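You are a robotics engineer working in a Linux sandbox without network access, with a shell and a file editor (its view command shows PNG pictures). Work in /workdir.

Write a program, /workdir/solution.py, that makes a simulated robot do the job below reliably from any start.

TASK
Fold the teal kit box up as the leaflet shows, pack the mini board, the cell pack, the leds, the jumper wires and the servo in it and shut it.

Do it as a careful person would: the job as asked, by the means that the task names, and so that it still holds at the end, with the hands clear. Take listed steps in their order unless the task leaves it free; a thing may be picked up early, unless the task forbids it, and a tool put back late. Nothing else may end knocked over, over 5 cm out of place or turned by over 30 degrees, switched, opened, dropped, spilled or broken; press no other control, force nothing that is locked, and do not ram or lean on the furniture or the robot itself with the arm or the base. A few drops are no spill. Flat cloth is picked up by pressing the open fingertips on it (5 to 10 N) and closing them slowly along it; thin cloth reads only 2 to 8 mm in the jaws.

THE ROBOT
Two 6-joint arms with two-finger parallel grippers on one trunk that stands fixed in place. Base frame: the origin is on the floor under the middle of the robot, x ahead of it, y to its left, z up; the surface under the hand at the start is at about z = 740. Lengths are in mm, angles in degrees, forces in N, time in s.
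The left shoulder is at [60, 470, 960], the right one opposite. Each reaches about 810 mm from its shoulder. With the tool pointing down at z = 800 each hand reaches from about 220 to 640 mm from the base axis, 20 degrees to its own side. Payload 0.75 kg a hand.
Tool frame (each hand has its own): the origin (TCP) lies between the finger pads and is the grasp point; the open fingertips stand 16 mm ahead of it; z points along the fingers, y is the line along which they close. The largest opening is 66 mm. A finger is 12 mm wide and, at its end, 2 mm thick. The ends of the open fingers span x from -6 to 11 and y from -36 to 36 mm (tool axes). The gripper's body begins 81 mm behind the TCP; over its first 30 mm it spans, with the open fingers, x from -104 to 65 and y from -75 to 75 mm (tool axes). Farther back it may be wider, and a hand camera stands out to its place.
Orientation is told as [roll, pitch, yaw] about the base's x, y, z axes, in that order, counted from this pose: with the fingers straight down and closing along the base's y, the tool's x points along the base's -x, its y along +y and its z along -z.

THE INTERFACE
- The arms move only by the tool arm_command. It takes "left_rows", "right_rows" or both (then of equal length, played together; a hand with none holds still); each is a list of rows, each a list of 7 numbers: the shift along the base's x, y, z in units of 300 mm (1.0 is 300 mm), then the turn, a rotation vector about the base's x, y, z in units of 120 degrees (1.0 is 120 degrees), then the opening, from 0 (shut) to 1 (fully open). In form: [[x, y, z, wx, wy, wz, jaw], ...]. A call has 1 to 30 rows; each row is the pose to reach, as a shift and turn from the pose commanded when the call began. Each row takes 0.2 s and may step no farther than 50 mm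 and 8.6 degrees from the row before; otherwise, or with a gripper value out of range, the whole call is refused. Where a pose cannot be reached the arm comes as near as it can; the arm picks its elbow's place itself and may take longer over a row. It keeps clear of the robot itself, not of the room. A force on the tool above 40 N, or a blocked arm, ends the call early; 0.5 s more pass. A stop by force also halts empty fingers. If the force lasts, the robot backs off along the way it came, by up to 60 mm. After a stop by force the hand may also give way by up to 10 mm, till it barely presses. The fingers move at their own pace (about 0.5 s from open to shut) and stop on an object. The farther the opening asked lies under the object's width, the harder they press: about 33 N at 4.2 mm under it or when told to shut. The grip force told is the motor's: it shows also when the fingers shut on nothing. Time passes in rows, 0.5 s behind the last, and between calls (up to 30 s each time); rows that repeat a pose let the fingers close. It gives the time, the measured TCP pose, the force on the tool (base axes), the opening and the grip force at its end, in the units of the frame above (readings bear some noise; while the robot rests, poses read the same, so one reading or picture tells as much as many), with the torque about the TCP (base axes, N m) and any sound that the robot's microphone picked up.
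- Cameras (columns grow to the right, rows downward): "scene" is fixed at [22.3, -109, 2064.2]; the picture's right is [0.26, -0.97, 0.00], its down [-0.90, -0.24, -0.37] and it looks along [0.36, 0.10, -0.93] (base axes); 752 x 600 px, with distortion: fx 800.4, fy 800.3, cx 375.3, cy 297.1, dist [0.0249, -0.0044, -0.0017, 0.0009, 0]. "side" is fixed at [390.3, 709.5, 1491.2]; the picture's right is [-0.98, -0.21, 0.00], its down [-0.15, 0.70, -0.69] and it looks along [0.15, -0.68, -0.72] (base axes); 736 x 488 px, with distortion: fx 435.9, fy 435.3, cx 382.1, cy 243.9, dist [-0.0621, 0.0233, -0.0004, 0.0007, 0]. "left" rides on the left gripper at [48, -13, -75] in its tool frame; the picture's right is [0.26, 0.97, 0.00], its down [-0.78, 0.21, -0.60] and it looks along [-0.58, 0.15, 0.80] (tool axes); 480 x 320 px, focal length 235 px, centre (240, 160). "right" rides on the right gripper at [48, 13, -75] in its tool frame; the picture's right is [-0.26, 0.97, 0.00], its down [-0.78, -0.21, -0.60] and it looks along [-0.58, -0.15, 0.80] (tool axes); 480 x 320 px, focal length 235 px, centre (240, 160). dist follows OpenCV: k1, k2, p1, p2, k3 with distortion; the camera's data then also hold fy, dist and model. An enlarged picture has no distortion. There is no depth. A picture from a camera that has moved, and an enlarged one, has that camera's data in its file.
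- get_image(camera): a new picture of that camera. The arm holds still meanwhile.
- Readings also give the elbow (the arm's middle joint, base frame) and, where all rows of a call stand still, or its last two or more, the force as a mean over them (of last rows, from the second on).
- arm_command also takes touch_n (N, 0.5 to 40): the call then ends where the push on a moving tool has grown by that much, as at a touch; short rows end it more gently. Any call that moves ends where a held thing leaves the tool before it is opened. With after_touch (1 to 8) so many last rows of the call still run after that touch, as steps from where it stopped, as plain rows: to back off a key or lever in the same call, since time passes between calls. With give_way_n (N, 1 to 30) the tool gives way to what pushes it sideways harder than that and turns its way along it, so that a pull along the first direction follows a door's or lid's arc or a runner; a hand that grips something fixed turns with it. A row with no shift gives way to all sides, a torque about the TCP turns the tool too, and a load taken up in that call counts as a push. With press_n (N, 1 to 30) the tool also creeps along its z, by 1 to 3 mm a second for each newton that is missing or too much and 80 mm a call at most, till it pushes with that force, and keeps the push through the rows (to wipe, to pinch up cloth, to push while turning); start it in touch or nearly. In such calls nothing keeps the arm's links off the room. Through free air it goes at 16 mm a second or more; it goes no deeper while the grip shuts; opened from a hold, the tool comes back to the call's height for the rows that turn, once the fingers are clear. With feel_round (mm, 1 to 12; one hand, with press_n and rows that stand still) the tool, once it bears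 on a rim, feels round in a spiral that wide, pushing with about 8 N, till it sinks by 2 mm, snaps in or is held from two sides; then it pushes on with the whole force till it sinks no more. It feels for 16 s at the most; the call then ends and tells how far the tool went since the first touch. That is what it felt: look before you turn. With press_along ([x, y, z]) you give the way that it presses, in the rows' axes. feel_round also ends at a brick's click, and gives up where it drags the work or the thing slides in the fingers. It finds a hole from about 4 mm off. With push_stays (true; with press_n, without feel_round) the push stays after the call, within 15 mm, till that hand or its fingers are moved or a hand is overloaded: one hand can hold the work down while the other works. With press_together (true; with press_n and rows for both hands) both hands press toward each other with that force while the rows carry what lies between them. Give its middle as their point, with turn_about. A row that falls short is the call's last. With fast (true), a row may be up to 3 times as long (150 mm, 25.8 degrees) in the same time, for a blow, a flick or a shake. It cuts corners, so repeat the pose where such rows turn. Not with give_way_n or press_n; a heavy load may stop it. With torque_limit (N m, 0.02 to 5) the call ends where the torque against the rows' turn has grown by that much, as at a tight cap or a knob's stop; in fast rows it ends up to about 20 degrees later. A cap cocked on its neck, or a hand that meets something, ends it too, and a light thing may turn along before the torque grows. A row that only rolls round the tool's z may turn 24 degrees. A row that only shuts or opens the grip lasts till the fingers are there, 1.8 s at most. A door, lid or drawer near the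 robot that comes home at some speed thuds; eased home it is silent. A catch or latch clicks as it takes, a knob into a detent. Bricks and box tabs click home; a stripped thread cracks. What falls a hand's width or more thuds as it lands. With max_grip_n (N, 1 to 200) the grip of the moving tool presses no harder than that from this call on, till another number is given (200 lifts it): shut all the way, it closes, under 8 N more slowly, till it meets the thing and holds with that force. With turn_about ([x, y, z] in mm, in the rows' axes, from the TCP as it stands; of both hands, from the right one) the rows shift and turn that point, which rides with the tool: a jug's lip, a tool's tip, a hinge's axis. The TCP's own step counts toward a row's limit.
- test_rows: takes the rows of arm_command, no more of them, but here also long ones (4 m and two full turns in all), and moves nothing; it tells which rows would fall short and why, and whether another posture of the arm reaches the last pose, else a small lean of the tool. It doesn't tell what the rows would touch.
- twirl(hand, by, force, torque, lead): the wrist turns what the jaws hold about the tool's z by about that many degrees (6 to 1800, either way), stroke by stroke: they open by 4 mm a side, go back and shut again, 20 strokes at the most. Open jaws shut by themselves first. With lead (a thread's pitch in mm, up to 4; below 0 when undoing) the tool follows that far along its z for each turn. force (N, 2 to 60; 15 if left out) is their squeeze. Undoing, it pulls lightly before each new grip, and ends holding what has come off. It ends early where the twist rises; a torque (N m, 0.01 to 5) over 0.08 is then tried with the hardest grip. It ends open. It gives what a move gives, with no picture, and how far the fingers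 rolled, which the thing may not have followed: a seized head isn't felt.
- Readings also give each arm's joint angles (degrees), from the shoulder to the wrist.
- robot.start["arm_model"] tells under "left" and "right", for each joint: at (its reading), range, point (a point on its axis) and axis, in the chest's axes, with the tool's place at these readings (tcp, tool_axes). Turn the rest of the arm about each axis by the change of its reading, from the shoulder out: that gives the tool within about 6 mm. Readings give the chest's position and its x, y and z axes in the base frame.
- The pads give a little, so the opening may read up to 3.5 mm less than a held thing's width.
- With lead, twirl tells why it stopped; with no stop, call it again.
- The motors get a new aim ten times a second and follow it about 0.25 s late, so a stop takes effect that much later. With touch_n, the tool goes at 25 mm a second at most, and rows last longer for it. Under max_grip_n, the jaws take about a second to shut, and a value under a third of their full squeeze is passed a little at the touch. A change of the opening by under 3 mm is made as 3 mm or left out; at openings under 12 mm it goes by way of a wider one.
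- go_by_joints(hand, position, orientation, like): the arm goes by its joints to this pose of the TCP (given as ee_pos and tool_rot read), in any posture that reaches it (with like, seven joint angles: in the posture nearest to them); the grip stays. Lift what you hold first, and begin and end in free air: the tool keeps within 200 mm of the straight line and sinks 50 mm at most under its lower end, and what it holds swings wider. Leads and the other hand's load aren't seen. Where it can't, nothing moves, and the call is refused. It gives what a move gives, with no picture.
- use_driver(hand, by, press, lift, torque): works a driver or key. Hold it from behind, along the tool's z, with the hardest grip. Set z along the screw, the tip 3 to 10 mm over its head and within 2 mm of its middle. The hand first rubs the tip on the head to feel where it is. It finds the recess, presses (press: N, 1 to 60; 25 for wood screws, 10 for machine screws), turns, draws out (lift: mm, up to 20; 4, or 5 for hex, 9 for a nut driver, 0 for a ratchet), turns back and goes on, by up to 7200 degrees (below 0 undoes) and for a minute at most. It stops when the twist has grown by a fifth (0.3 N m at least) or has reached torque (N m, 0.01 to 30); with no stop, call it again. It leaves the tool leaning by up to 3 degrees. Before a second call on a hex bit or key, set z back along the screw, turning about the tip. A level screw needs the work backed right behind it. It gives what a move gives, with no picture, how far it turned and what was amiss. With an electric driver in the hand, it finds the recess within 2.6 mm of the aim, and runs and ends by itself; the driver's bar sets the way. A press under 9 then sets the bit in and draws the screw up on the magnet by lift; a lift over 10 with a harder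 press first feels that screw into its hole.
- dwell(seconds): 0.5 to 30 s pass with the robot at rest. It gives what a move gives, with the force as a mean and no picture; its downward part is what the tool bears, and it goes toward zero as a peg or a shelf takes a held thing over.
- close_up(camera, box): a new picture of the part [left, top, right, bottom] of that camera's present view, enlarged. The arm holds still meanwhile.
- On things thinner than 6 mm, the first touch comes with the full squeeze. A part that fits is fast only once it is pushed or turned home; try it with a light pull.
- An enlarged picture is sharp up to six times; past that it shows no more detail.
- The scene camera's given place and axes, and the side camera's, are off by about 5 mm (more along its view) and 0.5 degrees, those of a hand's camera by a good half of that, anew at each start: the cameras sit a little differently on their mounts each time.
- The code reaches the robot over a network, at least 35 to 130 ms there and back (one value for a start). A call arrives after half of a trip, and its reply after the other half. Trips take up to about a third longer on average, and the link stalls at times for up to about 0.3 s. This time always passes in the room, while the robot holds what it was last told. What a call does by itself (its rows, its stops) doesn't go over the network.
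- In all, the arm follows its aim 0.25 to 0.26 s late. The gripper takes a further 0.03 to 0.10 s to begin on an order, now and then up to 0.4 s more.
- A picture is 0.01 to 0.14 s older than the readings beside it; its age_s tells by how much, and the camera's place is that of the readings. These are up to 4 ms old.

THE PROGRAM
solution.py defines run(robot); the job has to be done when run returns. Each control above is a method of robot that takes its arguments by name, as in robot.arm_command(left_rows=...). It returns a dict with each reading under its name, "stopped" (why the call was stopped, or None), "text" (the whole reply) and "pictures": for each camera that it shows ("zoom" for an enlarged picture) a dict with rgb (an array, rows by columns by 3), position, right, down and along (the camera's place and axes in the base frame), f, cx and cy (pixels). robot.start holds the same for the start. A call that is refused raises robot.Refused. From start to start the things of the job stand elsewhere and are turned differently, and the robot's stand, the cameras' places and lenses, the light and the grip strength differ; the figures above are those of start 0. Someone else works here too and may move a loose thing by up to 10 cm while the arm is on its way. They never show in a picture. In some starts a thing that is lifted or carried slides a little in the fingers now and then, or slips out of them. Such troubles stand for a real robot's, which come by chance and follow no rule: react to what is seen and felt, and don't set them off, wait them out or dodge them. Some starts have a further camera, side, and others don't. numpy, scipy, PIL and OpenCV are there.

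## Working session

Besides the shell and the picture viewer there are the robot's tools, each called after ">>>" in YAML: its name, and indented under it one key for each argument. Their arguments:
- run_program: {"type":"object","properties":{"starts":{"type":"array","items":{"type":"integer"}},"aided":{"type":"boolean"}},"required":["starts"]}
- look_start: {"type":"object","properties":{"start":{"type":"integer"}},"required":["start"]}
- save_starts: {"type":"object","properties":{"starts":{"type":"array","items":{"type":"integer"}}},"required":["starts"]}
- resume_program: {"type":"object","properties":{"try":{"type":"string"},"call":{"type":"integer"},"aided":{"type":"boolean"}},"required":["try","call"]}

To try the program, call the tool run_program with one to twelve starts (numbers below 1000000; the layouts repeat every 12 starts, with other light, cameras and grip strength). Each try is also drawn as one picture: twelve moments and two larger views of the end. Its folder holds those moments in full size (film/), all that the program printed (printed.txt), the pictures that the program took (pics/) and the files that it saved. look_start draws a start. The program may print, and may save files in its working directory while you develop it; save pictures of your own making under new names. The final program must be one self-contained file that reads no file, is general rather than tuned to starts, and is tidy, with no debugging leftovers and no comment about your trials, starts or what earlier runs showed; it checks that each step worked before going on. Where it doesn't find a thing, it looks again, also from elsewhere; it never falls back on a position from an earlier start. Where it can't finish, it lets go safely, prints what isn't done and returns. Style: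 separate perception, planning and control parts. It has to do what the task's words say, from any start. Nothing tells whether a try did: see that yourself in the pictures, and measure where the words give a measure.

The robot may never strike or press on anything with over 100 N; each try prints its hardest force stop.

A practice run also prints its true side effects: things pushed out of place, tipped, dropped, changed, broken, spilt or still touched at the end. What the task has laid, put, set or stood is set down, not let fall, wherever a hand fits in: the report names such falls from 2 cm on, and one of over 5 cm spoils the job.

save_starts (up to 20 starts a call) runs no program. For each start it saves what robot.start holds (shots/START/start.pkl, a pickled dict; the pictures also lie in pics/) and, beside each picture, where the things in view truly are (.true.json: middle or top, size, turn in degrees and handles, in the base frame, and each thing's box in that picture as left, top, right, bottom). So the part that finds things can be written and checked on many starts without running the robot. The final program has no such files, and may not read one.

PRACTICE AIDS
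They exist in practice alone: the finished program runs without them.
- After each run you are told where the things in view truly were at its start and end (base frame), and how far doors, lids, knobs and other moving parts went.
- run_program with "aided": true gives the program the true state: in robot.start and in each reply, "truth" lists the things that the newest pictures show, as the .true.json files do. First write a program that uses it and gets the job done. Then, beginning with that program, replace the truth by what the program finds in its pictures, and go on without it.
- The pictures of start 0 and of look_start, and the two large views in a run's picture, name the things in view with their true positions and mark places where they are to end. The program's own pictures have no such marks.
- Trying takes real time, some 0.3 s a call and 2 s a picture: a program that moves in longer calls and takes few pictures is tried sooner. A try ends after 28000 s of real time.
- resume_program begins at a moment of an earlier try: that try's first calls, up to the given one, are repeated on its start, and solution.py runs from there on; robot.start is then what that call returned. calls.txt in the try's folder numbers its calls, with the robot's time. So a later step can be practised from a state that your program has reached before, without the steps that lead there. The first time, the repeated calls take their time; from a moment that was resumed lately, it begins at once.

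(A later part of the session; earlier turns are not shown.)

```bash
cd /workdir && cat src/0_head.txt src/a_base.py src/b_box.py
```

```text
"""Folds the teal kit box, packs the five packets into it and shuts it.

The box is tracked as a model of hinged panels that is fitted to the scene camera's pictures. Each arm is first
calibrated on the flat blank. Then, in the leaflet's order, one hand holds the box down while the other folds: side
walls, ears, front wall with its tabs, the lid's wings and tuck, back wall. The right hand packs, and both shut the
lid. The box is looked at after every step, and a step that has not worked is done again.

Parts: geometry and models, perception, planning, control, the hands' skills, and the job's sequence.
Lengths are in mm, angles in degrees and forces in N.
"""
import collections
import contextlib
import functools
import itertools
import re

import cv2
import numpy as np
from scipy.spatial.transform import Rotation


# ======================================================================== geometry helpers

TABLE = 740.0
X, Y, Z = np.eye(3)
DOWN = np.diag([-1.0, 1.0, -1.0])
HANDS = ("left", "right")
OTHER = {"left": "right", "right": "left"}


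class Trouble(Exception):
    """A step could not be done."""


def unit(v):
    v = np.asarray(v, float)
    return v / np.linalg.norm(v)


def turn(rotvec):
    """Rotation matrix of a rotation vector in degrees."""
    return cv2.Rodrigues(np.radians(np.asarray(rotvec, float)))[0]


def rotvec(R):
    return Rotation.from_matrix(R).as_rotvec(degrees=True)


def cos(a):
    return np.cos(np.radians(a))


def sin(a):
    return np.sin(np.radians(a))


def about_y(a):
    c, s = cos(a), sin(a)
    return np.array([[c, 0, s], [0, 1, 0], [-s, 0, c]])


def about_z(a):
    c, s = cos(a), sin(a)
    return np.array([[c, -s, 0], [s, c, 0], [0, 0, 1]])


def wrap(a, period=360.0):
    return (a + period / 2) % period - period / 2


def tool_axes(along, closing):
    """Tool orientation with the fingers along one direction, closing nearest to another."""
    z = unit(along)
    y = unit(np.asarray(closing, float) - np.dot(closing, z) * z)
    return np.stack([np.cross(y, z), y, z], 1)


def from_rpy(angles):
    return Rotation.from_euler("xyz", angles, degrees=True).as_matrix() @ DOWN


def to_rpy(R):
    return Rotation.from_matrix(R @ DOWN).as_euler("xyz", degrees=True)


class Frame:
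    """A level frame on the table, given by x, y and a turn about the vertical."""

    def __init__(self, x, y, yaw):
        self.origin = np.array([x, y, TABLE], float)
        self.yaw = float(yaw)
        self.R = about_z(yaw)

    def at(self, *p):
        return self.origin + self.dir(*p)

    def dir(self, *d):
        return np.asarray(d[0] if len(d) == 1 else d, float) @ self.R.T

    def local(self, p):
        return (np.asarray(p, float) - self.origin) @ self.R

    def moved(self, du, dv, dyaw=0.0):
        return Frame(*self.at(du, dv, 0)[:2], self.yaw + dyaw)

    def toward(self, other, share):
        return Frame(*(self.origin + share * (other.origin - self.origin))[:2],
                     self.yaw + share * wrap(other.yaw - self.yaw))

    def carried(self, start, goal):
        """Where this frame gets to when it goes along with another from start to goal."""
        return Frame(*goal.at(start.local(self.origin))[:2], self.yaw + goal.yaw - start.yaw)

    def is_near(self, other, mm, degrees):
        return np.linalg.norm(self.origin - other.origin) < mm and abs(wrap(self.yaw - other.yaw)) < degrees


# ======================================================================== arm kinematics

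UPPER_ARM, FOREARM, HAND_LENGTH, ELBOW_BEND = 305.94, 300.0, 200.0, 11.31
TIP = 16.0
OPENING = 66.0
JOINT_MIN = np.array([-175, -104, 2, -175, -105, -175.0])
JOINT_MAX = np.array([175, 70, 178, 175, 126, 175.0])


class Chain:
    """The arm as its motors read it: joint angles to the TCP and back."""

    def __init__(self, hand):
        self.sign = -1 if hand == "left" else 1
        self.shoulder = np.array([60.0, -470.0 * self.sign, 960.0])

    def links(self, q):
        """Elbow, wrist, tool orientation and the six joint axes."""
        waist = about_z(self.sign * q[0])
        elbow = self.shoulder + UPPER_ARM * (waist @ about_y(q[1] + ELBOW_BEND))[:, 2]
        fore = waist @ about_y(q[1] + q[2])
        rolled = fore @ about_z(self.sign * q[3])
        R = rolled @ about_y(q[4]) @ about_z(self.sign * q[5])
        axes = np.array([self.sign * Z, waist[:, 1], waist[:, 1], self.sign * fore[:, 2],
                         rolled[:, 1], self.sign * R[:, 2]])
        return elbow, elbow + FOREARM * fore[:, 2], R, axes

    def forward(self, q):
        _, wrist, R, _ = self.links(q)
        return wrist + HAND_LENGTH * R[:, 2], R

    def inverse(self, p, R, near=None):
        """Joint angles for a TCP pose, and the reach to spare (mm)."""
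        d = p - HAND_LENGTH * R[:, 2] - self.shoulder
        spare = UPPER_ARM + FOREARM - np.linalg.norm(d)
        r = UPPER_ARM + FOREARM - max(spare, 1e-3)
        waist = np.degrees(np.arctan2(d[1], d[0]))
        line = np.degrees(np.arctan2(np.hypot(d[0], d[1]), d[2]))
        upper = line - np.degrees(np.arccos((UPPER_ARM ** 2 + r * r - FOREARM ** 2) / (2 * UPPER_ARM * r)))
        fore = line + np.degrees(np.arccos((FOREARM ** 2 + r * r - UPPER_ARM ** 2) / (2 * FOREARM * r)))
        M = (about_z(waist) @ about_y(fore)).T @ R
        pitch = np.degrees(np.arccos(np.clip(M[2, 2], -1, 1)))
        rolls = np.degrees([np.arctan2(M[1, 2], M[0, 2]), np.arctan2(M[2, 1], -M[2, 0])])
        shoulder = upper - ELBOW_BEND
        options = []
        for flip in (0, 180):
            a, b = wrap(self.sign * (rolls + flip))
            q = np.array([self.sign * waist, shoulder, fore - shoulder, a, -pitch if flip else pitch, b])
            if near is not None:
                q[[3, 5]] = near[[3, 5]] + wrap(q[[3, 5]] - near[[3, 5]])
            options.append(q)
        if near is None:
            return min(options, key=lambda q: abs(q[3]) + 0.4 * abs(q[5]) + 1000 * (joint_margin(q) < 4)), spare
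        return min(options, key=lambda q: np.abs(q - near).sum()), spare

    def statics(self, q):
        """Jacobian of the fingertips (m per rad) and the levers of the links' weights."""
        elbow, wrist, R, axes = self.links(q)
        tip = wrist + (HAND_LENGTH + TIP) * R[:, 2]
        pivots = np.array([self.shoulder, self.shoulder, elbow, wrist, wrist, wrist])
        out = about_z(self.sign * q[0])[:, 0]
        levers = np.array([elbow - self.shoulder, wrist - elbow, HAND_LENGTH * R[:, 2]]) @ out / 300
        return np.cross(axes, tip - pivots).T / 1000, levers


class ArmModel:
    """Where the hand and its camera truly are for given joint readings.

    The errors are joint offsets (6), the shoulder's place (6), the camera's mount (6) and flex (2).
    """

    SPREAD = np.array([2.0] * 6 + [10, 10, 5, 0.5, 0.5, 1] + [3, 3, 4, 0.4, 0.4, 0.4] + [0.5, 0.5])

    def __init__(self, hand):
        self.chain = Chain(hand)
        self.errors = np.zeros(len(self.SPREAD))

    def _offsets(self, q, e):
        lever = self.chain.statics(q)[1]
        return e[:6] + [0, e[18] * (lever @ [1, 0.6, 0.2]), e[19] * (lever @ [0, 1, 0.35]), 0, 0, 0]

    def tcp(self, q, errors=None):
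        e = self.errors if errors is None else errors
        p, R = self.chain.forward(q + self._offsets(q, e))
        base = turn(e[9:12])
        return self.chain.shoulder + e[6:9] + base @ (p - self.chain.shoulder), base @ R

    def tip(self, q, errors=None):
        p, R = self.tcp(q, errors)
        return p + TIP * R[:, 2], R

    def camera(self, q, mount, errors=None):
        """Place and axes of the hand's camera; mount is its given place and axes in the tool frame."""
        e = self.errors if errors is None else errors
        p, R = self.tcp(q, e)
        return p + R @ (mount[0] + e[12:15]), R @ turn(e[15:18]) @ mount[1]

    def joints(self, tip, R, near=None):
        """Joint readings that put the fingertips at a true pose, and the reach to spare."""
        e, base = self.errors, turn(self.errors[9:12])
        p = self.chain.shoulder + base.T @ (tip - TIP * R[:, 2] - self.chain.shoulder - e[6:9])
        q, spare = self.chain.inverse(p, base.T @ R, None if near is None else near + e[:6])
        return q - self._offsets(q - e[:6], e), spare


def joint_margin(q):
    return min((q - JOINT_MIN).min(), (JOINT_MAX - q).min())

# ======================================================================== the kit box and its contents
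#
# The box's frame lies on the table under the middle of its floor: u across the blank, away from the
# robot, and v along it, from the front wall to the lid.

CARD = 3.0
WALL_U, WALL_V, WALL_WIDTH, WALL_TOP = 91.5, 81.5, 58.1, 61.0
EAR_V, INNER_END = 78.3, 201.5
LID_U, LID_LENGTH, FLAP_WIDTH = 87.3, 153.0, 49.5
TUCK_V = WALL_V + WALL_WIDTH + LID_LENGTH
SIDE = {-1: "near", 1: "far"}
END = {-1: "front", 1: "back"}


class Panel:
    """A convex piece of the blank. Its first two corners end the crease on which it hangs from its parent."""

    def __init__(self, parent, corners):
        self.parent = parent
        self.corners = np.array(corners, float)
        self.ends = np.roll(self.corners, -1, 0)
        along = self.ends - self.corners
        self.outward = np.c_[along[:, 1], -along[:, 0]] / np.linalg.norm(along, axis=1)[:, None]
        self.outward *= np.sign(self.outward[0] @ (self.corners[0] - self.corners.mean(0)))
        self.normals = np.vstack([np.c_[self.outward, np.zeros(len(along))], Z, -Z])
        self.offsets = np.r_[(self.outward * self.corners).sum(1), CARD, 0]
        self.printed = np.r_[True, np.zeros(len(along) - 1, bool), True, True]
        self.pivot = np.r_[self.corners[0], CARD / 2]
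        self.axis = np.cross(Z, self.normals[0])
        self.hull = np.array([[u, v, z] for u, v in self.corners for z in (0, CARD)])

    def rim(self, step=5.0):
        """Points along the edges, clear of the corners, with the edges' outward normals."""
        points, normals = [], []
        for a, b, n in zip(self.corners, self.ends, self.outward):
            length = np.linalg.norm(b - a)
            for s in np.linspace(4, length - 4, int(length / step)) if length > 9 else []:
                points.append(np.r_[a + (b - a) * s / length, CARD / 2])
                normals.append(np.r_[n, 0])
        return np.array(points).reshape(-1, 3), np.array(normals).reshape(-1, 3)

    def covers(self, point):
        return (self.outward @ point <= self.offsets[:-2]).all()


def cut_blank():
    """The panels of the flat blank by name, each after its parent."""
    def band(parent, u0, v0, u1, v1):
        return Panel(parent, [(-u0, v0), (u0, v0), (u1, v1), (-u1, v1)])

    panels = {"floor": band(None, WALL_U, -WALL_V, WALL_U, WALL_V),
              "front wall": band("floor", 92.5, -WALL_V, 92.5, -139.6),
              "wall top": band("front wall", 88.7, -139.6, 88.7, -146.5),
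              "inner wall": band("wall top", 88.7, -146.5, 85.7, -INNER_END),
              "back wall": band("floor", 92.5, WALL_V, 92.5, 139.6),
              "lid": band("back wall", LID_U, 139.6, LID_U, TUCK_V),
              "tuck": band("lid", 82, TUCK_V, 70.3, TUCK_V + FLAP_WIDTH)}
    for s, side in SIDE.items():
        def piece(parent, corners, f=1):
            return Panel(parent, np.array(corners) * [s, f])
        panels[f"{side} tab"] = piece("inner wall", [(32, -INNER_END), (67, -INNER_END), (65, -204.5), (34, -204.5)])
        panels[f"{side} wall"] = piece("floor", [(WALL_U, -EAR_V), (WALL_U, EAR_V), (149.5, EAR_V), (149.5, -EAR_V)])
        panels[f"{side} wing"] = piece("lid", [(LID_U, 286), (LID_U, 146), (96, 148.5), (106, 154), (116, 165),
                                               (136.8, 201), (136.8, 266)])
        for f, end in END.items():
            panels[f"{side} {end} ear"] = piece(f"{side} wall", [(94, EAR_V), (147.3, EAR_V), (147.3, 119),
                                                                (137, 137.5), (94, 137.5)], f)
    for name, panel in panels.items():
        beyond = (panel.corners + panel.ends) / 2 + panel.outward
        for child in (p for p in panels.values() if p.parent == name):
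            panel.printed[:-2] |= [child.covers(point) for point in beyond]
    return panels


PANELS = cut_blank()


class Box(Frame):
    """The kit box: where its floor lies, and by how many degrees each panel is folded up."""

    def __init__(self, x, y, yaw, folds=None):
        super().__init__(x, y, yaw)
        self.folds = dict.fromkeys(PANELS, 0.0) | (folds or {})

    def __getitem__(self, panel):
        return self.folds[panel]

    def folded(self, folds):
        return Box(*self.origin[:2], self.yaw, self.folds | folds)

    def put(self, frame):
        return Box(*frame.origin[:2], frame.yaw, self.folds)

    def placings(self):
        """For each panel, the turn and the shift that take it from the flat blank to its place."""
        out = {"floor": (self.R, self.origin)}
        for name, panel in list(PANELS.items())[1:]:
            R, t = out[panel.parent]
            fold = R @ turn(panel.axis * self.folds[name])
            out[name] = fold, t + (R - fold) @ panel.pivot
        return out

    def hulls(self):
        return {name: PANELS[name].hull @ R.T + t for name, (R, t) in self.placings().items()}

    def points(self):
        return np.vstack(list(self.hulls().values()))


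def carried_by(name):
    """A panel and all that hang from it."""
    return [name] + [n for child, panel in PANELS.items() if panel.parent == name for n in carried_by(child)]


class Kind:
    """A kind of packet: its size, its colour (hue in degrees, saturation, least brightness), its place in the box."""

    def __init__(self, size, hue, saturation, value, slot):
        self.size, self.slot = np.array(size, float), np.array(slot, float)
        self.hue, self.saturation, self.value = hue, saturation, value


PACKETS = {"mini board": Kind((72, 44, 17), (240, 295), (0.16, 1), 0.1, (-38, 33)),
           "cell pack": Kind((54, 32, 16), (43, 68), (0.45, 1), 0.1, (45, -28)),
           "leds": Kind((48, 34, 17), (-16, 12), (0.33, 1), 0.1, (1, -34)),
           "jumper wires": Kind((70, 30, 16), (-180, 180), (0, 0.2), 0.42, (12, 34)),
           "servo": Kind((44, 36, 18), (18, 39), (0.61, 1), 0.1, (-43, -36))}


class Packet(Frame):
    """A packet where it lies; its size is its length along the frame's first axis, its width and its height."""

    def __init__(self, name, x, y, yaw, size):
        super().__init__(x, y, yaw)
        self.name, self.size = name, size

    def put(self, frame):
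        return Packet(self.name, *frame.origin[:2], frame.yaw, self.size)

    def points(self):
        return self.at(np.array(list(itertools.product((-0.5, 0.5), (-0.5, 0.5), (0, 1)))) * self.size)

    def footprint(self, margin=0.0):
        """A grid of points under the packet, reaching a margin beyond it."""
        a, b = (np.linspace(-h, h, 2 + int(h / 3)) for h in self.size[:2] / 2 + margin)
        return self.at(np.array(list(itertools.product(a, b, [0]))))
```

```bash
cd /workdir && cat src/e_control.py src/g_pack.py
```

```text
# ======================================================================== control

DEAD_BAND = np.array([0.29, 0.68, 0.47, 0.2, 0.15, 0.3])      # joint friction, degrees
STIFFNESS = np.array([85, 200, 180, 45, 150, 10.0])           # N m per radian
SAG = np.array([[0, 0, 0], [1.0, 0.3, 0.5], [0, 0.3, 0.9], [0, 0, 0], [0, 0, 0], [0, 0, 0]])
ROW_TIME = 0.2
PARKING = {"left": np.array([300, 560, 1000.0]), "right": np.array([300, -540, 1000.0])}


class Aim:
    """A way point: fingertips' middle, tool axes, opening (mm) and the force to exert (N).

    What is left out stays as it was.
    """

    def __init__(self, tip=None, R=None, jaw=None, force=None):
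        self.tip = None if tip is None else np.asarray(tip, float)
        self.R = R
        self.jaw = jaw
        self.force = None if force is None else np.zeros(3) + force

    def after(self, last):
        return Aim(*(getattr(last, k) if getattr(self, k) is None else getattr(self, k)
                     for k in ("tip", "R", "jaw", "force")))

    def toward(self, other, share):
        return Aim(self.tip + share * (other.tip - self.tip),
                   turn(share * rotvec(other.R @ self.R.T)) @ self.R,
                   self.jaw + share * (other.jaw - self.jaw),
                   self.force + share * (other.force - self.force))


class Arm:
    """One arm: its latest readings, what is wanted of it and what it was last told."""

    def __init__(self, name, reading):
        self.name = name
        self.model = ArmModel(name)
        self.read(reading)
        self.drag = np.zeros(6)
        self.told = self.model.chain.forward(self.q)
        self.aim = Aim(jaw=OPENING, force=0)
        self.adopt()

    def read(self, reading):
        self.q = np.delete(reading[self.name + "_joint angles"], 2)
        self.width = reading[self.name + "_width"]
        self.force = np.array(reading[self.name + "_ft_force"])
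        self.read_pose = np.array(reading[self.name + "_ee_pos"]), from_rpy(reading[self.name + "_tool_rot"])

    @property
    def tip(self):
        return self.model.tip(self.q)[0]

    @property
    def R(self):
        return self.model.tip(self.q)[1]

    def adopt(self):
        """Take the place where the hand has got to as the one wanted."""
        self.aim = Aim(self.tip, self.R).after(self.aim)
        self.wanted = self.q.copy()

    def can_reach(self, tip, R, spare=8.0):
        q, left = self.model.joints(tip, R)
        return left > spare and joint_margin(q) > 4 and abs(q[4]) > 6

    def nearest(self, tip, R):
        """The nearest point toward the shoulder that the hand can get to."""
        for _ in range(30):
            if self.model.joints(tip, R)[1] > 8:
                break
            tip = tip + 8 * unit((self.model.chain.shoulder - tip + HAND_LENGTH * R[:, 2]) * [1, 1, 0])
        return tip

    def follow(self, aims, near=None):
        """The joints after going straight through these way points; None if the wrist would have to turn over."""
        last, q = aims[0], self.model.joints(aims[0].tip, aims[0].R, near)[0]
        for aim in aims[1:]:
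            aim = aim.after(last)
            for share in np.linspace(0.1, 1, 10):
                step = last.toward(aim, share)
                new, spare = self.model.joints(step.tip, step.R, q)
                if spare < 3 or joint_margin(new) < 3 or abs(new[4]) < 8 or np.abs(new - q).max() > 40:
                    return None
                q = new
            last = aim
        return q

    def setpoint(self, q, drag, force):
        """The pose to command so that the soft joints come to q, moving against friction."""
        J, levers = self.model.chain.statics(q)
        lead = DEAD_BAND * drag - SAG @ levers + np.degrees(J.T @ force / STIFFNESS)
        return self.model.chain.forward(q + lead)

    def rows(self, aims):
        """For each aim: the pose to command, the aim itself, its joints and their direction of travel."""
        rows, q, drag = [], self.wanted, self.drag
        for aim in aims:
            new, spare = self.model.joints(aim.tip, aim.R, q)
            if spare < 1 or joint_margin(new) < 1:
                raise Trouble(f"the {self.name} hand cannot reach {np.round(aim.tip)}")
            drag, q = np.clip(drag + (new - q) / 0.1, -1, 1), new
            rows.append((self.setpoint(q, drag, aim.force), aim, q, drag))
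        return rows


class Rig:
    """The robot's controls, in true coordinates."""

    def __init__(self, robot):
        self.robot = robot
        self.arms = {h: Arm(h, robot.start) for h in HANDS}
        self.left, self.right = self.arms["left"], self.arms["right"]
        self.clicks = 0

    def call(self, control, **arguments):
        try:
            reply = getattr(self.robot, control)(**arguments)
        except self.robot.Refused as refusal:
            raise Trouble(f"{control} was refused: {refusal}") from None
        if "left_ee_pos" in reply:
            for arm in self.arms.values():
                arm.read(reply)
        self.clicks += str(reply.get("heard")).count("click")
        return reply

    def bulk(self):
        """Balls (middle, radius) that hold both arms."""
        balls = []
        for arm in self.arms.values():
            elbow, wrist, R, _ = arm.model.chain.links(arm.q)
            for a, b in ((arm.model.chain.shoulder, elbow), (elbow, wrist)):
                balls += [(a + (b - a) * share, 85) for share in np.linspace(0, 1, 6)]
            balls += [(arm.tip - back * R[:, 2], radius) for back, radius in ((30, 70), (120, 140))]
        return balls

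    def hand_view(self, hand):
        """A picture by a hand's camera, with the joints and the camera's given mount."""
        arm = self.arms[hand]
        view = View(self.call("get_image", camera=hand)["pictures"][hand])
        p, R = arm.read_pose
        mount = (view.place - p) @ R, R.T @ view.axes
        view.place, view.axes = arm.model.camera(arm.q, mount)
        return view, arm.q.copy(), mount

    def _halted(self, hands):
        """After a stop, the commanded pose is the one from which the arm sags to where it is."""
        for arm in (self.arms[h] for h in hands):
            arm.told = arm.setpoint(arm.q, np.zeros(6), np.zeros(3))
            arm.aim = Aim(force=0).after(arm.aim)
            arm.adopt()

    def jump(self, hand, tip, R, near=None):
        """Go by the joints through free air; this also makes the commanded pose known."""
        arm = self.arms[hand]
        q, _ = arm.model.joints(tip, R, near)
        pose = arm.model.chain.forward(q)
        reply = self.call("go_by_joints", hand=hand, position=pose[0].tolist(), orientation=to_rpy(pose[1]).tolist(),
                          like=np.insert(q, 2, 0).tolist())
        if reply["stopped"]:
            self._halted([hand])
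            raise Trouble(reply["stopped"])
        arm.told, arm.drag, arm.aim = pose, np.zeros(6), Aim(force=0).after(arm.aim)
        arm.adopt()

    def move(self, speed=130.0, spin=35.0, hold=0, **paths):
        """Lead one or both hands through way points, given as left=... and right=..., in step."""
        paths = {h: p if isinstance(p, list) else [p] for h, p in paths.items()}
        fine = {h: [] for h in paths}
        last = {h: self.arms[h].aim for h in paths}
        for i in range(max(map(len, paths.values()))):
            goal = {h: p[min(i, len(p) - 1)].after(last[h]) for h, p in paths.items()}
            need = max(max(np.linalg.norm(goal[h].tip - last[h].tip) / speed,
                           np.linalg.norm(rotvec(goal[h].R @ last[h].R.T)) / spin,
                           np.linalg.norm(goal[h].force - last[h].force) / 20) for h in paths)
            n = max(1, int(np.ceil(need / ROW_TIME - 1e-6)))
            for h in paths:
                fine[h] += [last[h].toward(goal[h], k / n) for k in range(1, n + 1)]
            last = goal
        rows = {h: self.arms[h].rows(fine[h] + fine[h][-1:] * hold) for h in paths}
        while any(rows.values()):
            rows = self._within_limits(rows)
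            done = self._send({h: r[:30] for h, r in rows.items()})
            rows = {h: r[done:] for h, r in rows.items()}

    def _within_limits(self, rows):
        """Split rows that step farther than the interface allows."""
        out = {h: [] for h in rows}
        before = {h: self.arms[h].told for h in rows}
        for step in zip(*rows.values()):
            shifts = {h: (r[0][0] - before[h][0], rotvec(r[0][1] @ before[h][1].T)) for h, r in zip(rows, step)}
            n = 1 + int(max(max(np.linalg.norm(d) / 47, np.linalg.norm(w) / 8.3) for d, w in shifts.values()))
            for h, row in zip(rows, step):
                (p, R), (d, w) = before[h], shifts[h]
                out[h] += [((p + d * k / n, turn(w * k / n) @ R),) + row[1:] for k in range(1, n + 1)]
                before[h] = row[0]
        return out

    def _send(self, rows):
        """Play rows; gives how many of them were done."""
        arguments = {}
        for h, part in rows.items():
            p0, R0 = self.arms[h].told
            arguments[h + "_rows"] = [
                np.r_[(p - p0) / 300, rotvec(R @ R0.T) / 120, np.clip(aim.jaw / OPENING, 0, 1)].tolist()
                for (p, R), aim, _, _ in part]
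        reply = self.call("arm_command", **arguments)
        stopped = reply["stopped"] or ""
        row = re.search(r"row (\d+)", stopped)
        done = min(int(row[1]) if row else 30, len(next(iter(rows.values()))))
        for h, part in rows.items():
            arm = self.arms[h]
            arm.told, arm.aim, arm.wanted, arm.drag = part[done - 1]
        if "left the tool" in stopped:       # also comes when a fold gives way between the fingers
            for arm in (self.arms[h] for h in rows):
                arm.told = arm.setpoint(arm.q, np.zeros(6), np.zeros(3))
            return max(done - 1, 1)
        if stopped or "out of reach" in reply["text"]:
            self._halted(rows)
            raise Trouble(stopped or "a pose was out of reach")
        return done

    def rise(self, hand, height):
        """Stop pushing and go up to at least this height over the table."""
        arm = self.arms[hand]
        if arm.aim.force.any():
            arm.adopt()
            self.move(**{hand: Aim(force=0)})
        if arm.aim.tip[2] < TABLE + height - 5:
            self.move(**{hand: Aim(arm.nearest(np.r_[arm.aim.tip[:2], TABLE + height], arm.aim.R))})

    def back_off(self, hand, distance):
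        """Stop pushing and draw the fingers back along themselves."""
        arm = self.arms[hand]
        arm.adopt()
        self.move(**{hand: [Aim(force=0), Aim(arm.tip - distance * arm.R[:, 2])]})

    def travel(self, hand, tip, R, jaw, height, near=None):
        """Go up to a height, across, and down to a pose, in the usual posture or else the one near given joints."""
        arm = self.arms[hand]
        self.rise(hand, height)
        over = Aim(arm.nearest(np.r_[tip[:2], max(tip[2], TABLE + height)], R), R, jaw)
        posture, reached = arm.model.joints(over.tip, R, near)[0], arm.follow([arm.aim, over], arm.wanted)
        if reached is None or np.abs(reached - posture).max() > 1:
            self.rise(hand, 170)
            self.jump(hand, arm.nearest(np.r_[tip[:2], max(over.tip[2], TABLE + 190)], R), R, posture)
        self.move(speed=200, spin=40, **{hand: [over, Aim(tip)]})

    def park(self, *hands):
        """Take hands up and aside, out of the scene camera's way."""
        for hand in hands:
            if np.linalg.norm(self.arms[hand].tip - PARKING[hand]) > 40:
                self.rise(hand, 170)
                self.jump(hand, PARKING[hand], DOWN)

# ======================================================================== packing

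class Packer:
    """The right hand's work with the packets."""

    def __init__(self, rig, eyes):
        self.rig, self.eyes, self.arm = rig, eyes, rig.right

    def heights(self, without, box=None):
        others = [p for name, p in self.eyes.packets.items() if name != without]
        return height_map(self.eyes.table, box or self.eyes.box, others)

    def level(self, packet):
        """The height of what the packet lies on."""
        return CARD * Plan.read(Plan.covered([self.eyes.box.hulls()["floor"]]), packet.origin)

    def stow(self, name):
        """Put a packet into the box; one that is out of easy reach is brought nearer first."""
        heights = self.heights(name)
        if not self.transfer(name, slots(self.eyes.box, self.eyes.packets[name], heights)[:12], heights):
            self.put_aside(name, Plan.distance(Plan.covered(self.eyes.box.hulls().values())) < 45)

    def put_aside(self, name, zone):
        """Take a packet to a free place on the table, outside a zone."""
        heights, packet = self.heights(name), self.eyes.packets[name]
        if not self.transfer(name, free_spots(self.arm, packet, self.eyes.table, heights, zone), heights):
            self.slide(packet, heights)

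    def hover(self, tip, R):
        height = max(tip[2] - TABLE, 55) if np.linalg.norm((tip - self.arm.tip)[:2]) < 60 else 110
        self.rig.travel("right", tip, R, OPENING, height, self.arm.model.joints(tip, R)[0])

    def transfer(self, name, goals, heights):
        """Pick a packet up and set it down at one of the goals; False if there is no way to do so."""
        eyes, packet = self.eyes, self.eyes.packets[name]
        for _ in range(4):
            plan = plan_transfer(self.arm, packet, self.level(packet), goals, heights)
            if not plan:
                return False
            take, put, goal, above = plan
            self.hover(above, take.R)
            seen = eyes.packet_near(packet)
            if not seen:
                eyes.packed.pop(name, None)
                raise Trouble(f"the {name} is no longer where it was")
            seen = seen.put(Frame(*seen.origin[:2], packet.yaw + wrap(seen.yaw - packet.yaw, 180)))
            if seen.is_near(packet, 10, 8) and (seen.size == packet.size).all():
                break
            packet = seen
        else:
            raise Trouble(f"the {name} does not stay in one place")
        eyes.packed.pop(name, None)
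        take.tip, take.R = seen.at(packet.local(take.tip)), seen.R @ packet.R.T @ take.R
        self.carry(name, take, put, heights, self.level(goal) > 0)
        if self.level(goal):
            self.hover(viewing_place(self.arm, put.tip, put.R, 75), put.R)
            eyes.packed[name] = eyes.packet_near(packet.put(goal)) or packet.put(goal), eyes.box
        return True

    def holds(self, grasp):
        return grasp.width - 6 < self.arm.width < grasp.width + 4

    def check_hold(self, name, grasp):
        if not self.holds(grasp):
            raise Trouble(f"the {name} is not in the fingers")

    def carry(self, name, take, put, heights, into_box):
        """Grip, carry and set down. In trouble, a packet that is still held goes back to where it was."""
        rig = self.rig
        rig.move(speed=80, right=[Aim(take.tip - 30 * take.R[:, 2], take.R, take.jaw), Aim(take.tip)])
        rig.move(right=Aim(take.tip + np.clip(take.tip - self.arm.tip, -3, 3)))
        rig.move(hold=3, right=Aim(jaw=0))
        try:
            self.check_hold(name, take)
            rig.move(speed=110, right=carrying_path(take, put, heights))
            self.check_hold(name, take)
            if into_box:
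                self.eyes.see_unmoved(5, 3)
        except Trouble:
            if self.holds(take):
                rig.move(speed=80, right=carrying_path(self.arm.aim, take, heights))
                self.set_down(name, take)
            raise
        self.set_down(name, put)

    def set_down(self, name, grasp):
        rig = self.rig
        self.check_hold(name, grasp)
        rig.move(speed=70, hold=1, right=Aim(grasp.tip + 12 * Z))
        self.check_hold(name, grasp)
        aside = np.clip(grasp.tip - self.arm.tip, -3, 3) * [0.6, 0.6, 0]
        rig.move(speed=30, hold=1, right=Aim(grasp.tip + aside))
        rig.move(hold=2, right=Aim(jaw=grasp.jaw))
        rig.move(speed=80, right=Aim(grasp.tip - 62 * grasp.R[:, 2]))

    def search(self):
        """Look over the table with the hand's camera for packets that the scene camera does not show."""
        for x, y in ((380, -140), (520, -100), (560, -260), (480, -400), (340, -380), (420, -260)):
            if len(self.eyes.packets) == len(PACKETS):
                break
            R = tool_axes([0.45, 0.3, -1], [-0.55, 0.83, 0])
            self.rig.travel("right", self.arm.nearest(np.array([x, y, TABLE + 170]), R), R, OPENING, 170)
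            self.eyes.packets = find_packets(self.rig.hand_view("right")[0]) | self.eyes.packets

    def slide(self, packet, heights):
        """Move a packet that cannot be gripped where it lies, with a fingertip on its top."""
        top, step, R, above = plan_slide(self.arm, packet, self.level(packet), self.eyes.table, heights)
        self.hover(above, R)
        seen = self.eyes.packet_near(packet)
        if not seen or not seen.is_near(packet, 10, 181):
            raise Trouble(f"the {packet.name} is no longer where it was")
        top = top + seen.origin - packet.origin
        self.rig.move(hold=3, right=Aim(jaw=0))
        self.rig.move(right=Aim(top - 25 * R[:, 2]))
        self.rig.move(speed=30, right=[Aim(top + 5 * Z), Aim(top), Aim(force=-4 * Z),
                                       Aim(top + step, force=unit(step) * 2 - 4 * Z)])
        self.rig.back_off("right", 50)
```

```bash
cd /workdir && cat src/h_job.py src/d_plan.py
```

```text
# ======================================================================== the job

# Hand poses over the blank for calibrating an arm: u, v, height, the fingers' slant along u and v, their roll.
CALIBRATION_POSES = [(-40, 90, 130, 0, 0.2, -60), (-60, 60, 110, 0.3, 0.6, -80), (40, 60, 120, 0.5, 0.3, -50),
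                     (60, 20, 110, 0.1, 0.9, -20), (-20, 40, 140, -0.3, 0.8, 0), (-80, 0, 120, -0.2, 0.3, 20),
                     (0, 20, 130, 0.4, 0.5, 50), (60, 40, 110, 0.6, 0.6, 80), (-60, -20, 110, 0.2, 1, 30),
                     (0, 0, 100, 0, 0.6, -30)]
MOST_TRIES = 6
EARS = {f"{SIDE[s]} {END[f]} ear": (s, f) for f in (1, -1) for s in SIDE}
WALL_DOUBTS = [{f"{side} wall": angles(72, 96)} for side in SIDE.values()]
FRONT_DOUBTS = [{"front wall": angles(0, 90, 15), "wall top": (50, 90), "inner wall": (0, 30, 60, 90)},
                {"front wall": angles(0, 93, 3)}]
LID_DOUBTS = [{"back wall": angles(0, 90, 6), "lid": (0, 15, 30, 45, 60, 75, 91)},
              {"back wall": angles(0, 91)}, {"lid": angles(-3, 93)}]
TUCK_DOUBT = {"tuck": angles(0, 90)}


class Step:
    """A piece of work: what it is called, how it is done, and the folds that it may change."""

    def __init__(self, name, action, doubts=()):
        self.name, self.action, self.doubts = name, action, doubts


class Job:
    """Decides from what is seen which step comes next, and repeats those that did not work."""

    def __init__(self, robot):
        self.rig = Rig(robot)
        self.eyes = Eyes(self.rig)
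        self.folder, self.packer = Folder(self.rig, self.eyes), Packer(self.rig, self.eyes)
        self.tries, self.passed = collections.Counter(), set()
        self.table, self.stations = None, {}
        self.to_do = [("folding the tray", self.next_for_tray), ("folding the lid", self.next_for_lid),
                      ("packing", self.next_for_packing), ("shutting the lid", self.next_for_shutting)]

    @property
    def box(self):
        return self.eyes.box

    def prepare(self):
        """Find the things, and learn from pictures of the blank where the hands truly are."""
        self.rig.park(*HANDS)
        self.eyes.find_blank()
        for hand in HANDS:
            if not any(self.calibrate(hand) for _ in range(3)):
                raise Trouble(f"the {hand} hand's camera does not find the blank")
        self.eyes.survey()
        offset = np.mean([arm.model.errors[6:8] for arm in self.rig.arms.values()], 0)
        self.table = self.eyes.table
        self.stations = plan_stations(self.table, self.box, offset)

    def calibrate(self, hand):
        arm, box, side, shots = self.rig.arms[hand], self.box, 1 if hand == "left" else -1, []
        for u, v, z, slant_u, slant_v, roll in CALIBRATION_POSES:
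            R = tool_axes([slant_u, -side * slant_v, -1], about_z(side * (roll - 55)) @ Y)
            tips = (box.at(u, v * side, z) + np.array([-0.5, 0.7 * side, 0]) * back for back in range(0, 200, 15))
            tip = next((p for p in tips if can_work_at(arm, p, R, 15)), None)
            if tip is not None:
                with contextlib.suppress(Trouble):      # a picture from short of the pose serves as well
                    self.rig.move(speed=200, spin=40, **{hand: Aim(tip, R, OPENING)})
                shots.append((*self.rig.hand_view(hand), box))
        self.rig.park(hand)
        if not self.eyes.look().is_near(box, 1.5, 0.5):
            return False
        agreeing, miss = calibrate_arm(arm.model, shots)
        if agreeing < 300 or miss > 0.8:
            arm.model.errors[:] = 0
            return False
        arm.adopt()
        try:
            touch = self.folder.touch(hand)
        except Trouble:
            touch = None
        self.rig.park(hand)
        if touch:
            calibrate_arm(arm.model, shots, [touch])
            arm.adopt()
        self.eyes.look()
        return bool(touch)

    def work(self):
        while self.to_do:
            step = self.to_do[0][1]()
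            if step:
                self.take(step)
            else:
                self.to_do.pop(0)

    def take(self, step):
        if self.tries[step.name] >= MOST_TRIES:
            raise Trouble(f"could not {step.name}")
        try:
            step.action()
        except Trouble as trouble:
            print(f"{step.name}: {trouble}")
            self.let_go()
        self.tries[step.name] += 1
        self.rig.park(*HANDS)
        self.eyes.look(*step.doubts)

    def let_go(self):
        """Loosen any grip and draw back the hands that are at work, the one that holds the box down last."""
        for arm in sorted(self.rig.arms.values(), key=lambda arm: -arm.tip[2]):
            with contextlib.suppress(Trouble):
                arm.adopt()
                if 3 < arm.width < OPENING - 3:
                    self.rig.move(hold=2, **{arm.name: Aim(jaw=min(OPENING, arm.width + 16), force=0)})
                if arm.tip[2] < TABLE + 200:
                    self.rig.back_off(arm.name, 70)

    def at_station(self, station, step):
        """The step, or first what brings the box to the station for it and makes room there."""
        goal, eyes, moving = self.stations[station], self.eyes, f"move the box for the {station}"
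        slack = 0.5 if self.tries[step.name] >= 2 and self.tries[moving] < 4 else 1
        there = self.box.is_near(goal, 14 * slack, 3.5 * slack)
        there = there and (has_foothold(self.table, self.box, station) or self.tries[moving] > 2)
        eyes.survey()
        if not there:
            self.packer.search()
        path = [self.box] if there else plan_drag(eyes.table, self.box, goal)
        zone = work_zone(self.box, path, self.stations, station)
        for name, packet in sorted(eyes.packets.items(), key=lambda item: item[1].origin[0]):
            in_the_way = Plan.read(zone, packet.footprint(-8 if there else 0)).any()
            if in_the_way and not is_stowed(self.box, packet, -10) and self.tries[f"put the {name} aside"] < 5:
                return Step(f"put the {name} aside", lambda: self.packer.put_aside(name, zone))
        move = self.folder.tow if self.front_stands() else self.folder.drag
        return step if there else Step(moving, lambda: move(path))

    def stands(self, panel, least):
        """Whether a panel is folded far enough. One that has passed before may since have been pushed back a little."""
        if self.box[panel] < (min(least, 68) if panel in self.passed else least):
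            return False
        self.passed.add(panel)
        return True

    def front_stands(self):
        """Whether the front wall is upright, which it stays only while the inner wall is hooked over the ears."""
        return self.box["front wall"] > 80

    def next_for_tray(self):
        box, folder, tries = self.box, self.folder, self.tries
        if self.front_stands():
            folder.expect({"wall top": 90, "inner wall": 90})
            n = tries["seat the tabs"]
            step = Step("seat the tabs", lambda: folder.fold_front(n + 1), FRONT_DOUBTS + WALL_DOUBTS)
            return None if self.rig.clicks >= 2 or n >= 2 else self.at_station("front", step)
        for s, side in SIDE.items():
            wall = f"{side} wall"
            ears = [ear for ear in EARS if ear.startswith(side)]
            n = tries[f"fold the {wall}"]
            if not self.stands(wall, 85.5 - n):
                doubts = [{wall: angles(0, 99)}, *({ear: angles(-60, 15, 3)} for ear in ears)]
                return self.at_station(wall, Step(f"fold the {wall}", lambda: folder.fold_wall(s, n), doubts))
        for ear, (s, f) in EARS.items():
            if box[ear] < 78 and (f > 0 or box["front wall"] < 20):
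                doubts = WALL_DOUBTS + [{ear: angles(-60, 111)}]
                return self.at_station("front", Step(f"fold the {ear}", lambda: folder.fold_ear(s, f), doubts))
        n = tries["square the walls"]
        leaning = [s for s, side in SIDE.items() if box[f"{side} wall"] < 86 - n]
        if leaning:
            step = Step("square the walls", lambda: folder.square_walls(leaning, n), WALL_DOUBTS)
            return self.at_station("front", step)
        if box["front wall"] < 20 and not self.stands("wall top", 35):
            n = tries["crease the wall's top"]
            return self.at_station("front", Step("crease the wall's top", lambda: folder.crease_wall_top(n),
                                                 [{"wall top": angles(0, 75), "inner wall": (0,)}]))
        n = tries["fold the front wall"]
        step = Step("fold the front wall", lambda: folder.fold_front(n), FRONT_DOUBTS + WALL_DOUBTS)
        return self.at_station("front", step)

    def next_for_lid(self):
        box, folder, tries = self.box, self.folder, self.tries
        if box["back wall"] > 15:
            return None
        for s, side in SIDE.items():
            wing = f"{side} wing"
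            n = tries[f"fold the {wing}"]
            if not self.stands(wing, 86.5 - n):
                step = Step(f"fold the {wing}", lambda: folder.fold_wing(s, n), [{wing: angles(0, 105)}])
                return self.at_station(wing if wing in LID_STATIONS else "lid", step)
        if box["tuck"] < 38:
            n = tries["crease the tuck"]
            return self.at_station("lid", Step("crease the tuck", lambda: folder.crease_tuck(n), [TUCK_DOUBT]))
        return self.at_station("lid", Step("fold the back wall", folder.fold_back_wall, LID_DOUBTS))

    def next_for_packing(self):
        eyes, shoulder = self.eyes, self.rig.right.model.chain.shoulder
        eyes.survey()
        self.packer.search()
        effort = {name: np.linalg.norm(packet.origin - shoulder) + 100 * self.tries[f"pack the {name}"]
                  for name, packet in eyes.packets.items() if not is_stowed(self.box, packet)}
        if effort:
            name = min(effort, key=effort.get)
            step = Step(f"pack the {name}", lambda: self.packer.stow(name))
            return step if self.box.is_near(self.stations["lid"], 25, 10) else self.at_station("lid", step)
        for name in PACKETS:
            if name not in eyes.packets:
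                return Step(f"find the {name}", lambda: None)
        return None

    def next_for_shutting(self):
        if self.box["back wall"] > 82 and self.box["lid"] > 82:
            return None
        step = Step("shut the lid", self.folder.shut_lid, LID_DOUBTS + [TUCK_DOUBT])
        return step if self.box.is_near(self.stations["lid"], 25, 10) else self.at_station("lid", step)


def run(robot):
    job = Job(robot)
    try:
        job.prepare()
        job.work()
        print("The kit box is folded, packed and shut.")
    except Exception as trouble:
        job.let_go()
        with contextlib.suppress(Trouble):
            job.rig.park(*HANDS)
        print(f"Stopped: {trouble}. Not done: {', '.join(name for name, _ in job.to_do)}.")

# ======================================================================== planning

# Where the box has to lie for each part of the work, so that both arms reach it: x, y, turn.
TRAY_STATIONS = {"near wall": (425, 15, 0), "far wall": (385, 12, 3), "front": (385, 10, 1)}
LID_STATIONS = {"near wing": (395, -135, 0), "lid": (395, -135, 0)}
# Where a finger takes up a flap that may lie by the table's edge: u, v.
FOOTHOLDS = {"near wall": (-149.5, -58), "near wing": (-136.8, 218)}
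# The closing direction, in the box's frame, that turns each hand's camera away from the work.
ACROSS = {"left": 0, "right": 180}
# What the wings and the tuck leave free of the box's floor: u from, u to, v from, v to.
FLOOR_ROOM = np.array([-83, 83, -65, 76.5])
# The platform that carries the arms, with the room that the robot keeps from it.
PLATFORM_FRONT, PLATFORM_TOP = 203.0, 878.0


def lean(frame, u, v, closing):
    """Tool axes with the hand leaning so many degrees toward +u and +v, closing along an azimuth."""
    return tool_axes(-frame.dir(np.tan(np.radians(u)), np.tan(np.radians(v)), 1),
                     frame.dir(cos(closing), sin(closing), 0))


def low_corner(R):
    """How far the lowest corner of a fingertip lies under its middle."""
    return 5 * abs(R[2, 0]) + 2 * abs(R[2, 1])


def least_lean(arm, axes, points, start=0, spare=10):
    """The first of axes(start), axes(start + 2), ... with which the arm reaches all the points."""
    for angle in range(start, 60, 2):
        if all(arm.can_reach(p, axes(angle), spare) for p in points):
            return axes(angle)
    raise Trouble(f"the {arm.name} hand cannot reach {np.round(points[0])}")


def plan_press(arm, box, spot, tilt, height):
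    """How to come down on a spot (u, v, z) of the box: as tilt says, else nearer, leaning more or rolled a little.

    Gives the spot and the tool's axes.
    """
    to_u, to_v, closing = tilt
    changes = itertools.product((0, 10, 20, 30), range(0, 30, 2), (0, -10, 10, -20, 20))
    for nearer, more, roll in sorted(changes, key=lambda c: c[0] + 2 * c[1] + abs(c[2])):
        R, (u, v, z) = lean(box, to_u, to_v + np.copysign(more, to_v), closing + roll), spot - nearer * X
        over, close, on = arm.nearest(box.at(u, v, height), R), box.at(u, v, z + 20), box.at(u, v, z)
        if arm.can_reach(close, R, 10) and arm.follow([Aim(over, R, 0, 0), Aim(close), Aim(on)]) is not None:
            return np.array([u, v, z]), R
    raise Trouble(f"the {arm.name} hand cannot reach {np.round(box.at(spot))}")


@functools.cache
def hand_shape(jaw):
    """Points on the outside of the fingers and of the gripper's body, in tool axes from the fingertips."""
    points = []
    for back in np.arange(0, 91, 6.0):
        wide = min(back / 62, 1)
        points += itertools.product(np.linspace(-5 - 17 * wide, 5 + 22 * wide, 5),
                                    np.array([-1, 1]) * (jaw / 2 + 2 + min(0.4 * back, 23)), [-back])
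    for x0, x1, y, back in ((-20, 20, 73, 90), (40, 60, 22, 82), (-112, -20, 25, 105)):
        points += itertools.product(np.arange(x0, x1 + 1, 10), np.arange(-y, y + 1, 10), [-back, -back - 30])
    return np.array(points)


def can_work_at(arm, tip, R, spare=8.0):
    """Whether the arm reaches a pose at which its hand is also clear of the robot's own platform."""
    if not arm.can_reach(tip, R, spare):
        return False
    p, R = arm.model.chain.forward(arm.model.joints(tip, R)[0])
    x, _, z = (p + TIP * R[:, 2] + hand_shape(OPENING) @ R.T).T
    return ((x > PLATFORM_FRONT) | (z > PLATFORM_TOP)).all()


def height_map(table, box, packets):
    """How high things stand on each cell of the table."""
    grid = np.where(table.tall, 250, np.where(table.other, 20, 0)).astype(np.float32)
    for points in [*box.hulls().values(), *(p.points() for p in packets)]:
        grid = np.maximum(grid, Plan.covered([points]) * (points[:, 2].max() - TABLE))
    return grid


def is_clear(heights, tip, R, jaw):
    """Whether the hand touches nothing at this pose and on its way there from behind."""
    points = tip + hand_shape(jaw) @ R.T
    points = np.vstack([points - back * R[:, 2] for back in (0, 20, 40)])
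    return (points[:, 2] - TABLE - Plan.read(heights, points)).min() > 0.5


def swept(box, path):
    """The cells that the box passes over on its way through these frames."""
    frames = [a.toward(b, share) for a, b in zip(path, path[1:]) for share in np.linspace(0, 1, 12)]
    return Plan.covered(h for frame in frames for h in box.put(frame).hulls().values())


def has_foothold(table, frame, station):
    """Whether the finger that takes up the flap comes down well on the table or well off it."""
    if station not in FOOTHOLDS:
        return True
    edge = frame.at(*FOOTHOLDS[station], 0)
    return Plan.read(table.inside, edge) > 18 or Plan.read(table.outside, edge) > 6


def plan_stations(table, box, offset):
    """The stations, shifted as far as the table's edge and other things on the table require."""
    def place(stations, right):
        placed = {}
        for name, (x, y, yaw) in stations.items():
            x -= right / 2 * (name == "far wall")       # so that the left hand still reaches across
            frames = [Frame(*(offset + [x + dx, y - right]), yaw) for dx in sorted(range(-8, 31, 2), key=abs)]
            placed[name] = max(frames, key=lambda f: all(has_foothold(table, f.moved(d, 0), name) for d in (-5, 5)))
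        return placed

    room = Plan.distance(table.other)
    options = [place(TRAY_STATIONS, right) for right in range(0, 53, 4)]
    return max(options, key=lambda s: min(room[swept(box, list(s.values()))].min(), 11)) | place(LID_STATIONS, 0)


def plan_drag(table, box, goal):
    """Frames through which to drag the box to a goal: at once, or first back from things beside the lid."""
    crowding = np.maximum(0, 12 - Plan.distance(table.other)) ** 2
    paths = [[goal]] + [[box.moved(0, -back), goal] for back in (20, 40, 60, 80)]
    paths += [[Frame(box.origin[0], goal.origin[1], box.yaw), goal]]
    costs = [crowding[swept(box, [box] + path)].sum() + 20 * n for n, path in enumerate(paths)]
    return paths[int(np.argmin(costs))]


def work_zone(box, path, stations, station):
    """The cells that the box and the fingers will need on a path to a station, and from there on."""
    def patch(frame, u, v0, v1):
        return frame.at(np.array(list(itertools.product((-u, u), (v0, v1), [0]))))

    patches = [patch(stations[name], *size) for name in LID_STATIONS for size in ((98, -88, 300), (108, -98, 90))]
    if station in TRAY_STATIONS:
        path = path + [stations["far wall"], stations["front"]]
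        patches += [patch(stations["front"], 200, -150, 300), patch(stations["front"], 25, -235, 0)]
    return Plan.distance(swept(box, [box, *path]) | Plan.covered(patches)) < 12


class Grasp:
    """How to take a packet: the tool's axes, the fingertips' place, the width between them and the opening."""

    def __init__(self, tip, R, width, jaw):
        self.tip, self.R, self.width, self.jaw = tip, R, width, jaw

    def carried(self, start, goal, level):
        """The same grasp once the packet has gone from one frame to another, at a height over the table."""
        return Grasp(goal.at(start.local(self.tip)) + level * Z, goal.R @ start.R.T @ self.R, self.width,
                     self.width + 7)


def grasps(arm, packet, heights, level=0.0):
    """The grasps that the arm reaches and has room for, the most upright first."""
    found = []
    for axis, flip in itertools.product((1, 0), (1, -1)):
        closing, width = flip * packet.R[:, axis], packet.size[axis]
        for tilt in sorted(range(-60, 61, 6), key=abs) if width < 56 else []:
            R = turn(closing * tilt) @ tool_axes(-Z, closing)
            tip = packet.origin + (level + max(5, packet.size[2] - 14) + low_corner(R)) * Z + 4 * R[:, 2] * [1, 1, 0]
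            if can_work_at(arm, tip, R) and can_work_at(arm, tip + 30 * Z, R):
                jaws = [j for j in (min(OPENING, width + 24), width + 12) if is_clear(heights, tip, R, j)]
                if jaws:
                    cost = abs(tilt) + 9 * (axis == 0) + 5 * (jaws[0] < width + 14)
                    found.append((cost, Grasp(tip, R, width, jaws[0])))
                    break
    return [grasp for _, grasp in sorted(found, key=lambda f: f[0])]


def free_spots(arm, packet, table, heights, zone):
    """Frames on the table outside the zone where the packet has room; the near, roomy and easily reached first."""
    room = np.min([Plan.distance(heights > 0), Plan.distance(zone) + 16 * ~zone, table.inside + 10 * table.top,
                   Plan.distance(table.tall) - 50], 0)
    places = Plan.POINTS[::2, ::2].reshape(-1, 3)
    reach = np.linalg.norm((places - arm.model.chain.shoulder)[:, :2], axis=1)
    usable = (reach > 290) & (reach < 640) & (places[:, 0] > 285) & (Plan.read(room, places) > 20)
    places, beyond, found = places[usable], np.maximum(reach[usable] - 555, 0), []
    for yaw in (90, 0):
        footprint = packet.put(Frame(0, 0, yaw)).footprint() - TABLE * Z
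        least = Plan.read(room, places[:, None] + footprint).min(1)
        cost = np.linalg.norm(places - packet.origin, axis=1) - 10 * np.minimum(least, 24) + 300 * (least < 17)
        found += [(c, Frame(*p[:2], yaw)) for c, p in zip((cost + 20 * beyond)[least > 10], places[least > 10])]
    return [(frame, 0.0) for _, frame in sorted(found, key=lambda f: f[0])[:900:5]]


def slots(box, packet, heights):
    """Places in the box (frame, height): the packet's own slot, else the lowest and nearest with room."""
    slot, found = PACKETS[packet.name].slot, []
    for du, dv in itertools.product(range(-99, 100, 3), range(-75, 76, 3)):
        frame = box.moved(*(slot + [du, dv]), 90)
        if is_stowed(box, packet.put(frame), 3):
            level = Plan.read(heights, packet.put(frame).footprint(1)).max()
            found.append((level * 20 + np.hypot(du, dv), frame, level))
    return [(frame, level) for _, frame, level in sorted(found, key=lambda f: f[0])[:400]
            if level + packet.size[2] < WALL_TOP - 10]


def is_stowed(box, packet, margin=0.0):
    """Whether the packet lies in the box, clear of where the wings and the tuck come down."""
    u, v, _ = box.local(packet.points()).T
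    return ((np.array([u.min(), u.max(), v.min(), v.max()]) - FLOOR_ROOM) * [1, -1, 1, -1] >= margin).all()


def viewing_place(arm, tip, R, height):
    """Where the open hand stands, this much higher than a pose at a packet, so that its camera sees the packet."""
    return arm.nearest(tip + 14 * R[:, 0] * [1, 1, 0] + height * R[:, 2] / R[2, 2], R)


def viewing_height(packet, heights):
    return 37 + Plan.read(heights, packet.footprint(40)).max().clip(18, WALL_TOP)


def plan_transfer(arm, packet, level, goals, heights):
    """A grasp, the same grasp at a goal, that goal (the first that works) and the place to look from. Else None."""
    takes = grasps(arm, packet, heights, level)
    for (frame, goal_level), take, half_turn in itertools.product(goals, takes, (0, 180)):
        goal = frame.moved(0, 0, half_turn)
        put = take.carried(packet, goal, goal_level - level)
        if (abs(wrap(goal.yaw - packet.yaw)) < 135 and can_work_at(arm, put.tip, put.R)
                and is_clear(heights, put.tip + 2 * Z, put.R, put.jaw - 4)):
            above = viewing_place(arm, take.tip, take.R, viewing_height(packet, heights))
            way = [Aim(above, take.R, 0, 0), Aim(take.tip), *carrying_path(take, put, heights), Aim(put.tip)]
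            if arm.follow(way + [Aim(put.tip - 62 * put.R[:, 2])]) is not None:
                return take, put, goal, above
    return None


def plan_slide(arm, packet, level, table, heights):
    """How to slide a packet toward more room and easier reach.

    Gives the fingertip's place, its step, the tool's axes and the place to look from.
    """
    room = np.minimum(Plan.distance(heights > CARD + 1), table.inside + 5)
    easy = arm.model.chain.shoulder + [340, 180, 0]

    def worth(step):
        nearer = np.linalg.norm((packet.origin - easy)[:2]) - np.linalg.norm((packet.origin + step - easy)[:2])
        blocked = any(Plan.read(room, packet.footprint(-4) + step * share).min() == 0 for share in (0.5, 1))
        return min(Plan.read(room, packet.footprint() + step).min(), 30) + 0.5 * nearer - 200 * blocked

    steps = [about_z(a) @ X * length for a in range(0, 360, 20) for length in (25, 60)]
    near_end = min(packet.footprint(-7), key=lambda p: np.linalg.norm(p - easy))
    for step, spot in itertools.product(sorted(steps, key=worth, reverse=True)[:6], (packet.origin, near_end)):
        for tilt, toward, roll in itertools.product(range(0, 61, 10), range(0, 360, 45), (90, -90, 0, 180)):
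            R = tool_axes(-Z * cos(tilt) - about_z(toward) @ X * sin(tilt), about_z(toward + roll) @ X)
            top = spot + (level + packet.size[2] + low_corner(R)) * Z
            if all(can_work_at(arm, p, R) and is_clear(heights, p, R, 0) for p in (top, top + step)):
                above = viewing_place(arm, top, R, viewing_height(packet, heights) - 10)
                if arm.follow([Aim(above, R, 0, 0), Aim(top - 25 * R[:, 2]), Aim(top), Aim(top + step)]) is not None:
                    return top, step, R, above
    raise Trouble(f"the {packet.name} is out of reach")


def carrying_path(take, put, heights):
    """Way points from one grasp to above another that keep the packet low, but clear of all on the way."""
    shares = np.linspace(0, 1, 3 + int(np.linalg.norm(put.tip - take.tip) / 30))
    path = [Aim(take.tip, take.R, 0, 0).toward(Aim(put.tip, put.R, 0, 0), share) for share in shares]
    under = cv2.dilate(np.minimum(heights, WALL_TOP), cv2.getStructuringElement(cv2.MORPH_ELLIPSE, (41, 41)))
    for aim in path:
        aim.tip[2] = TABLE + 22 + Plan.read(under, aim.tip)
    return path
```

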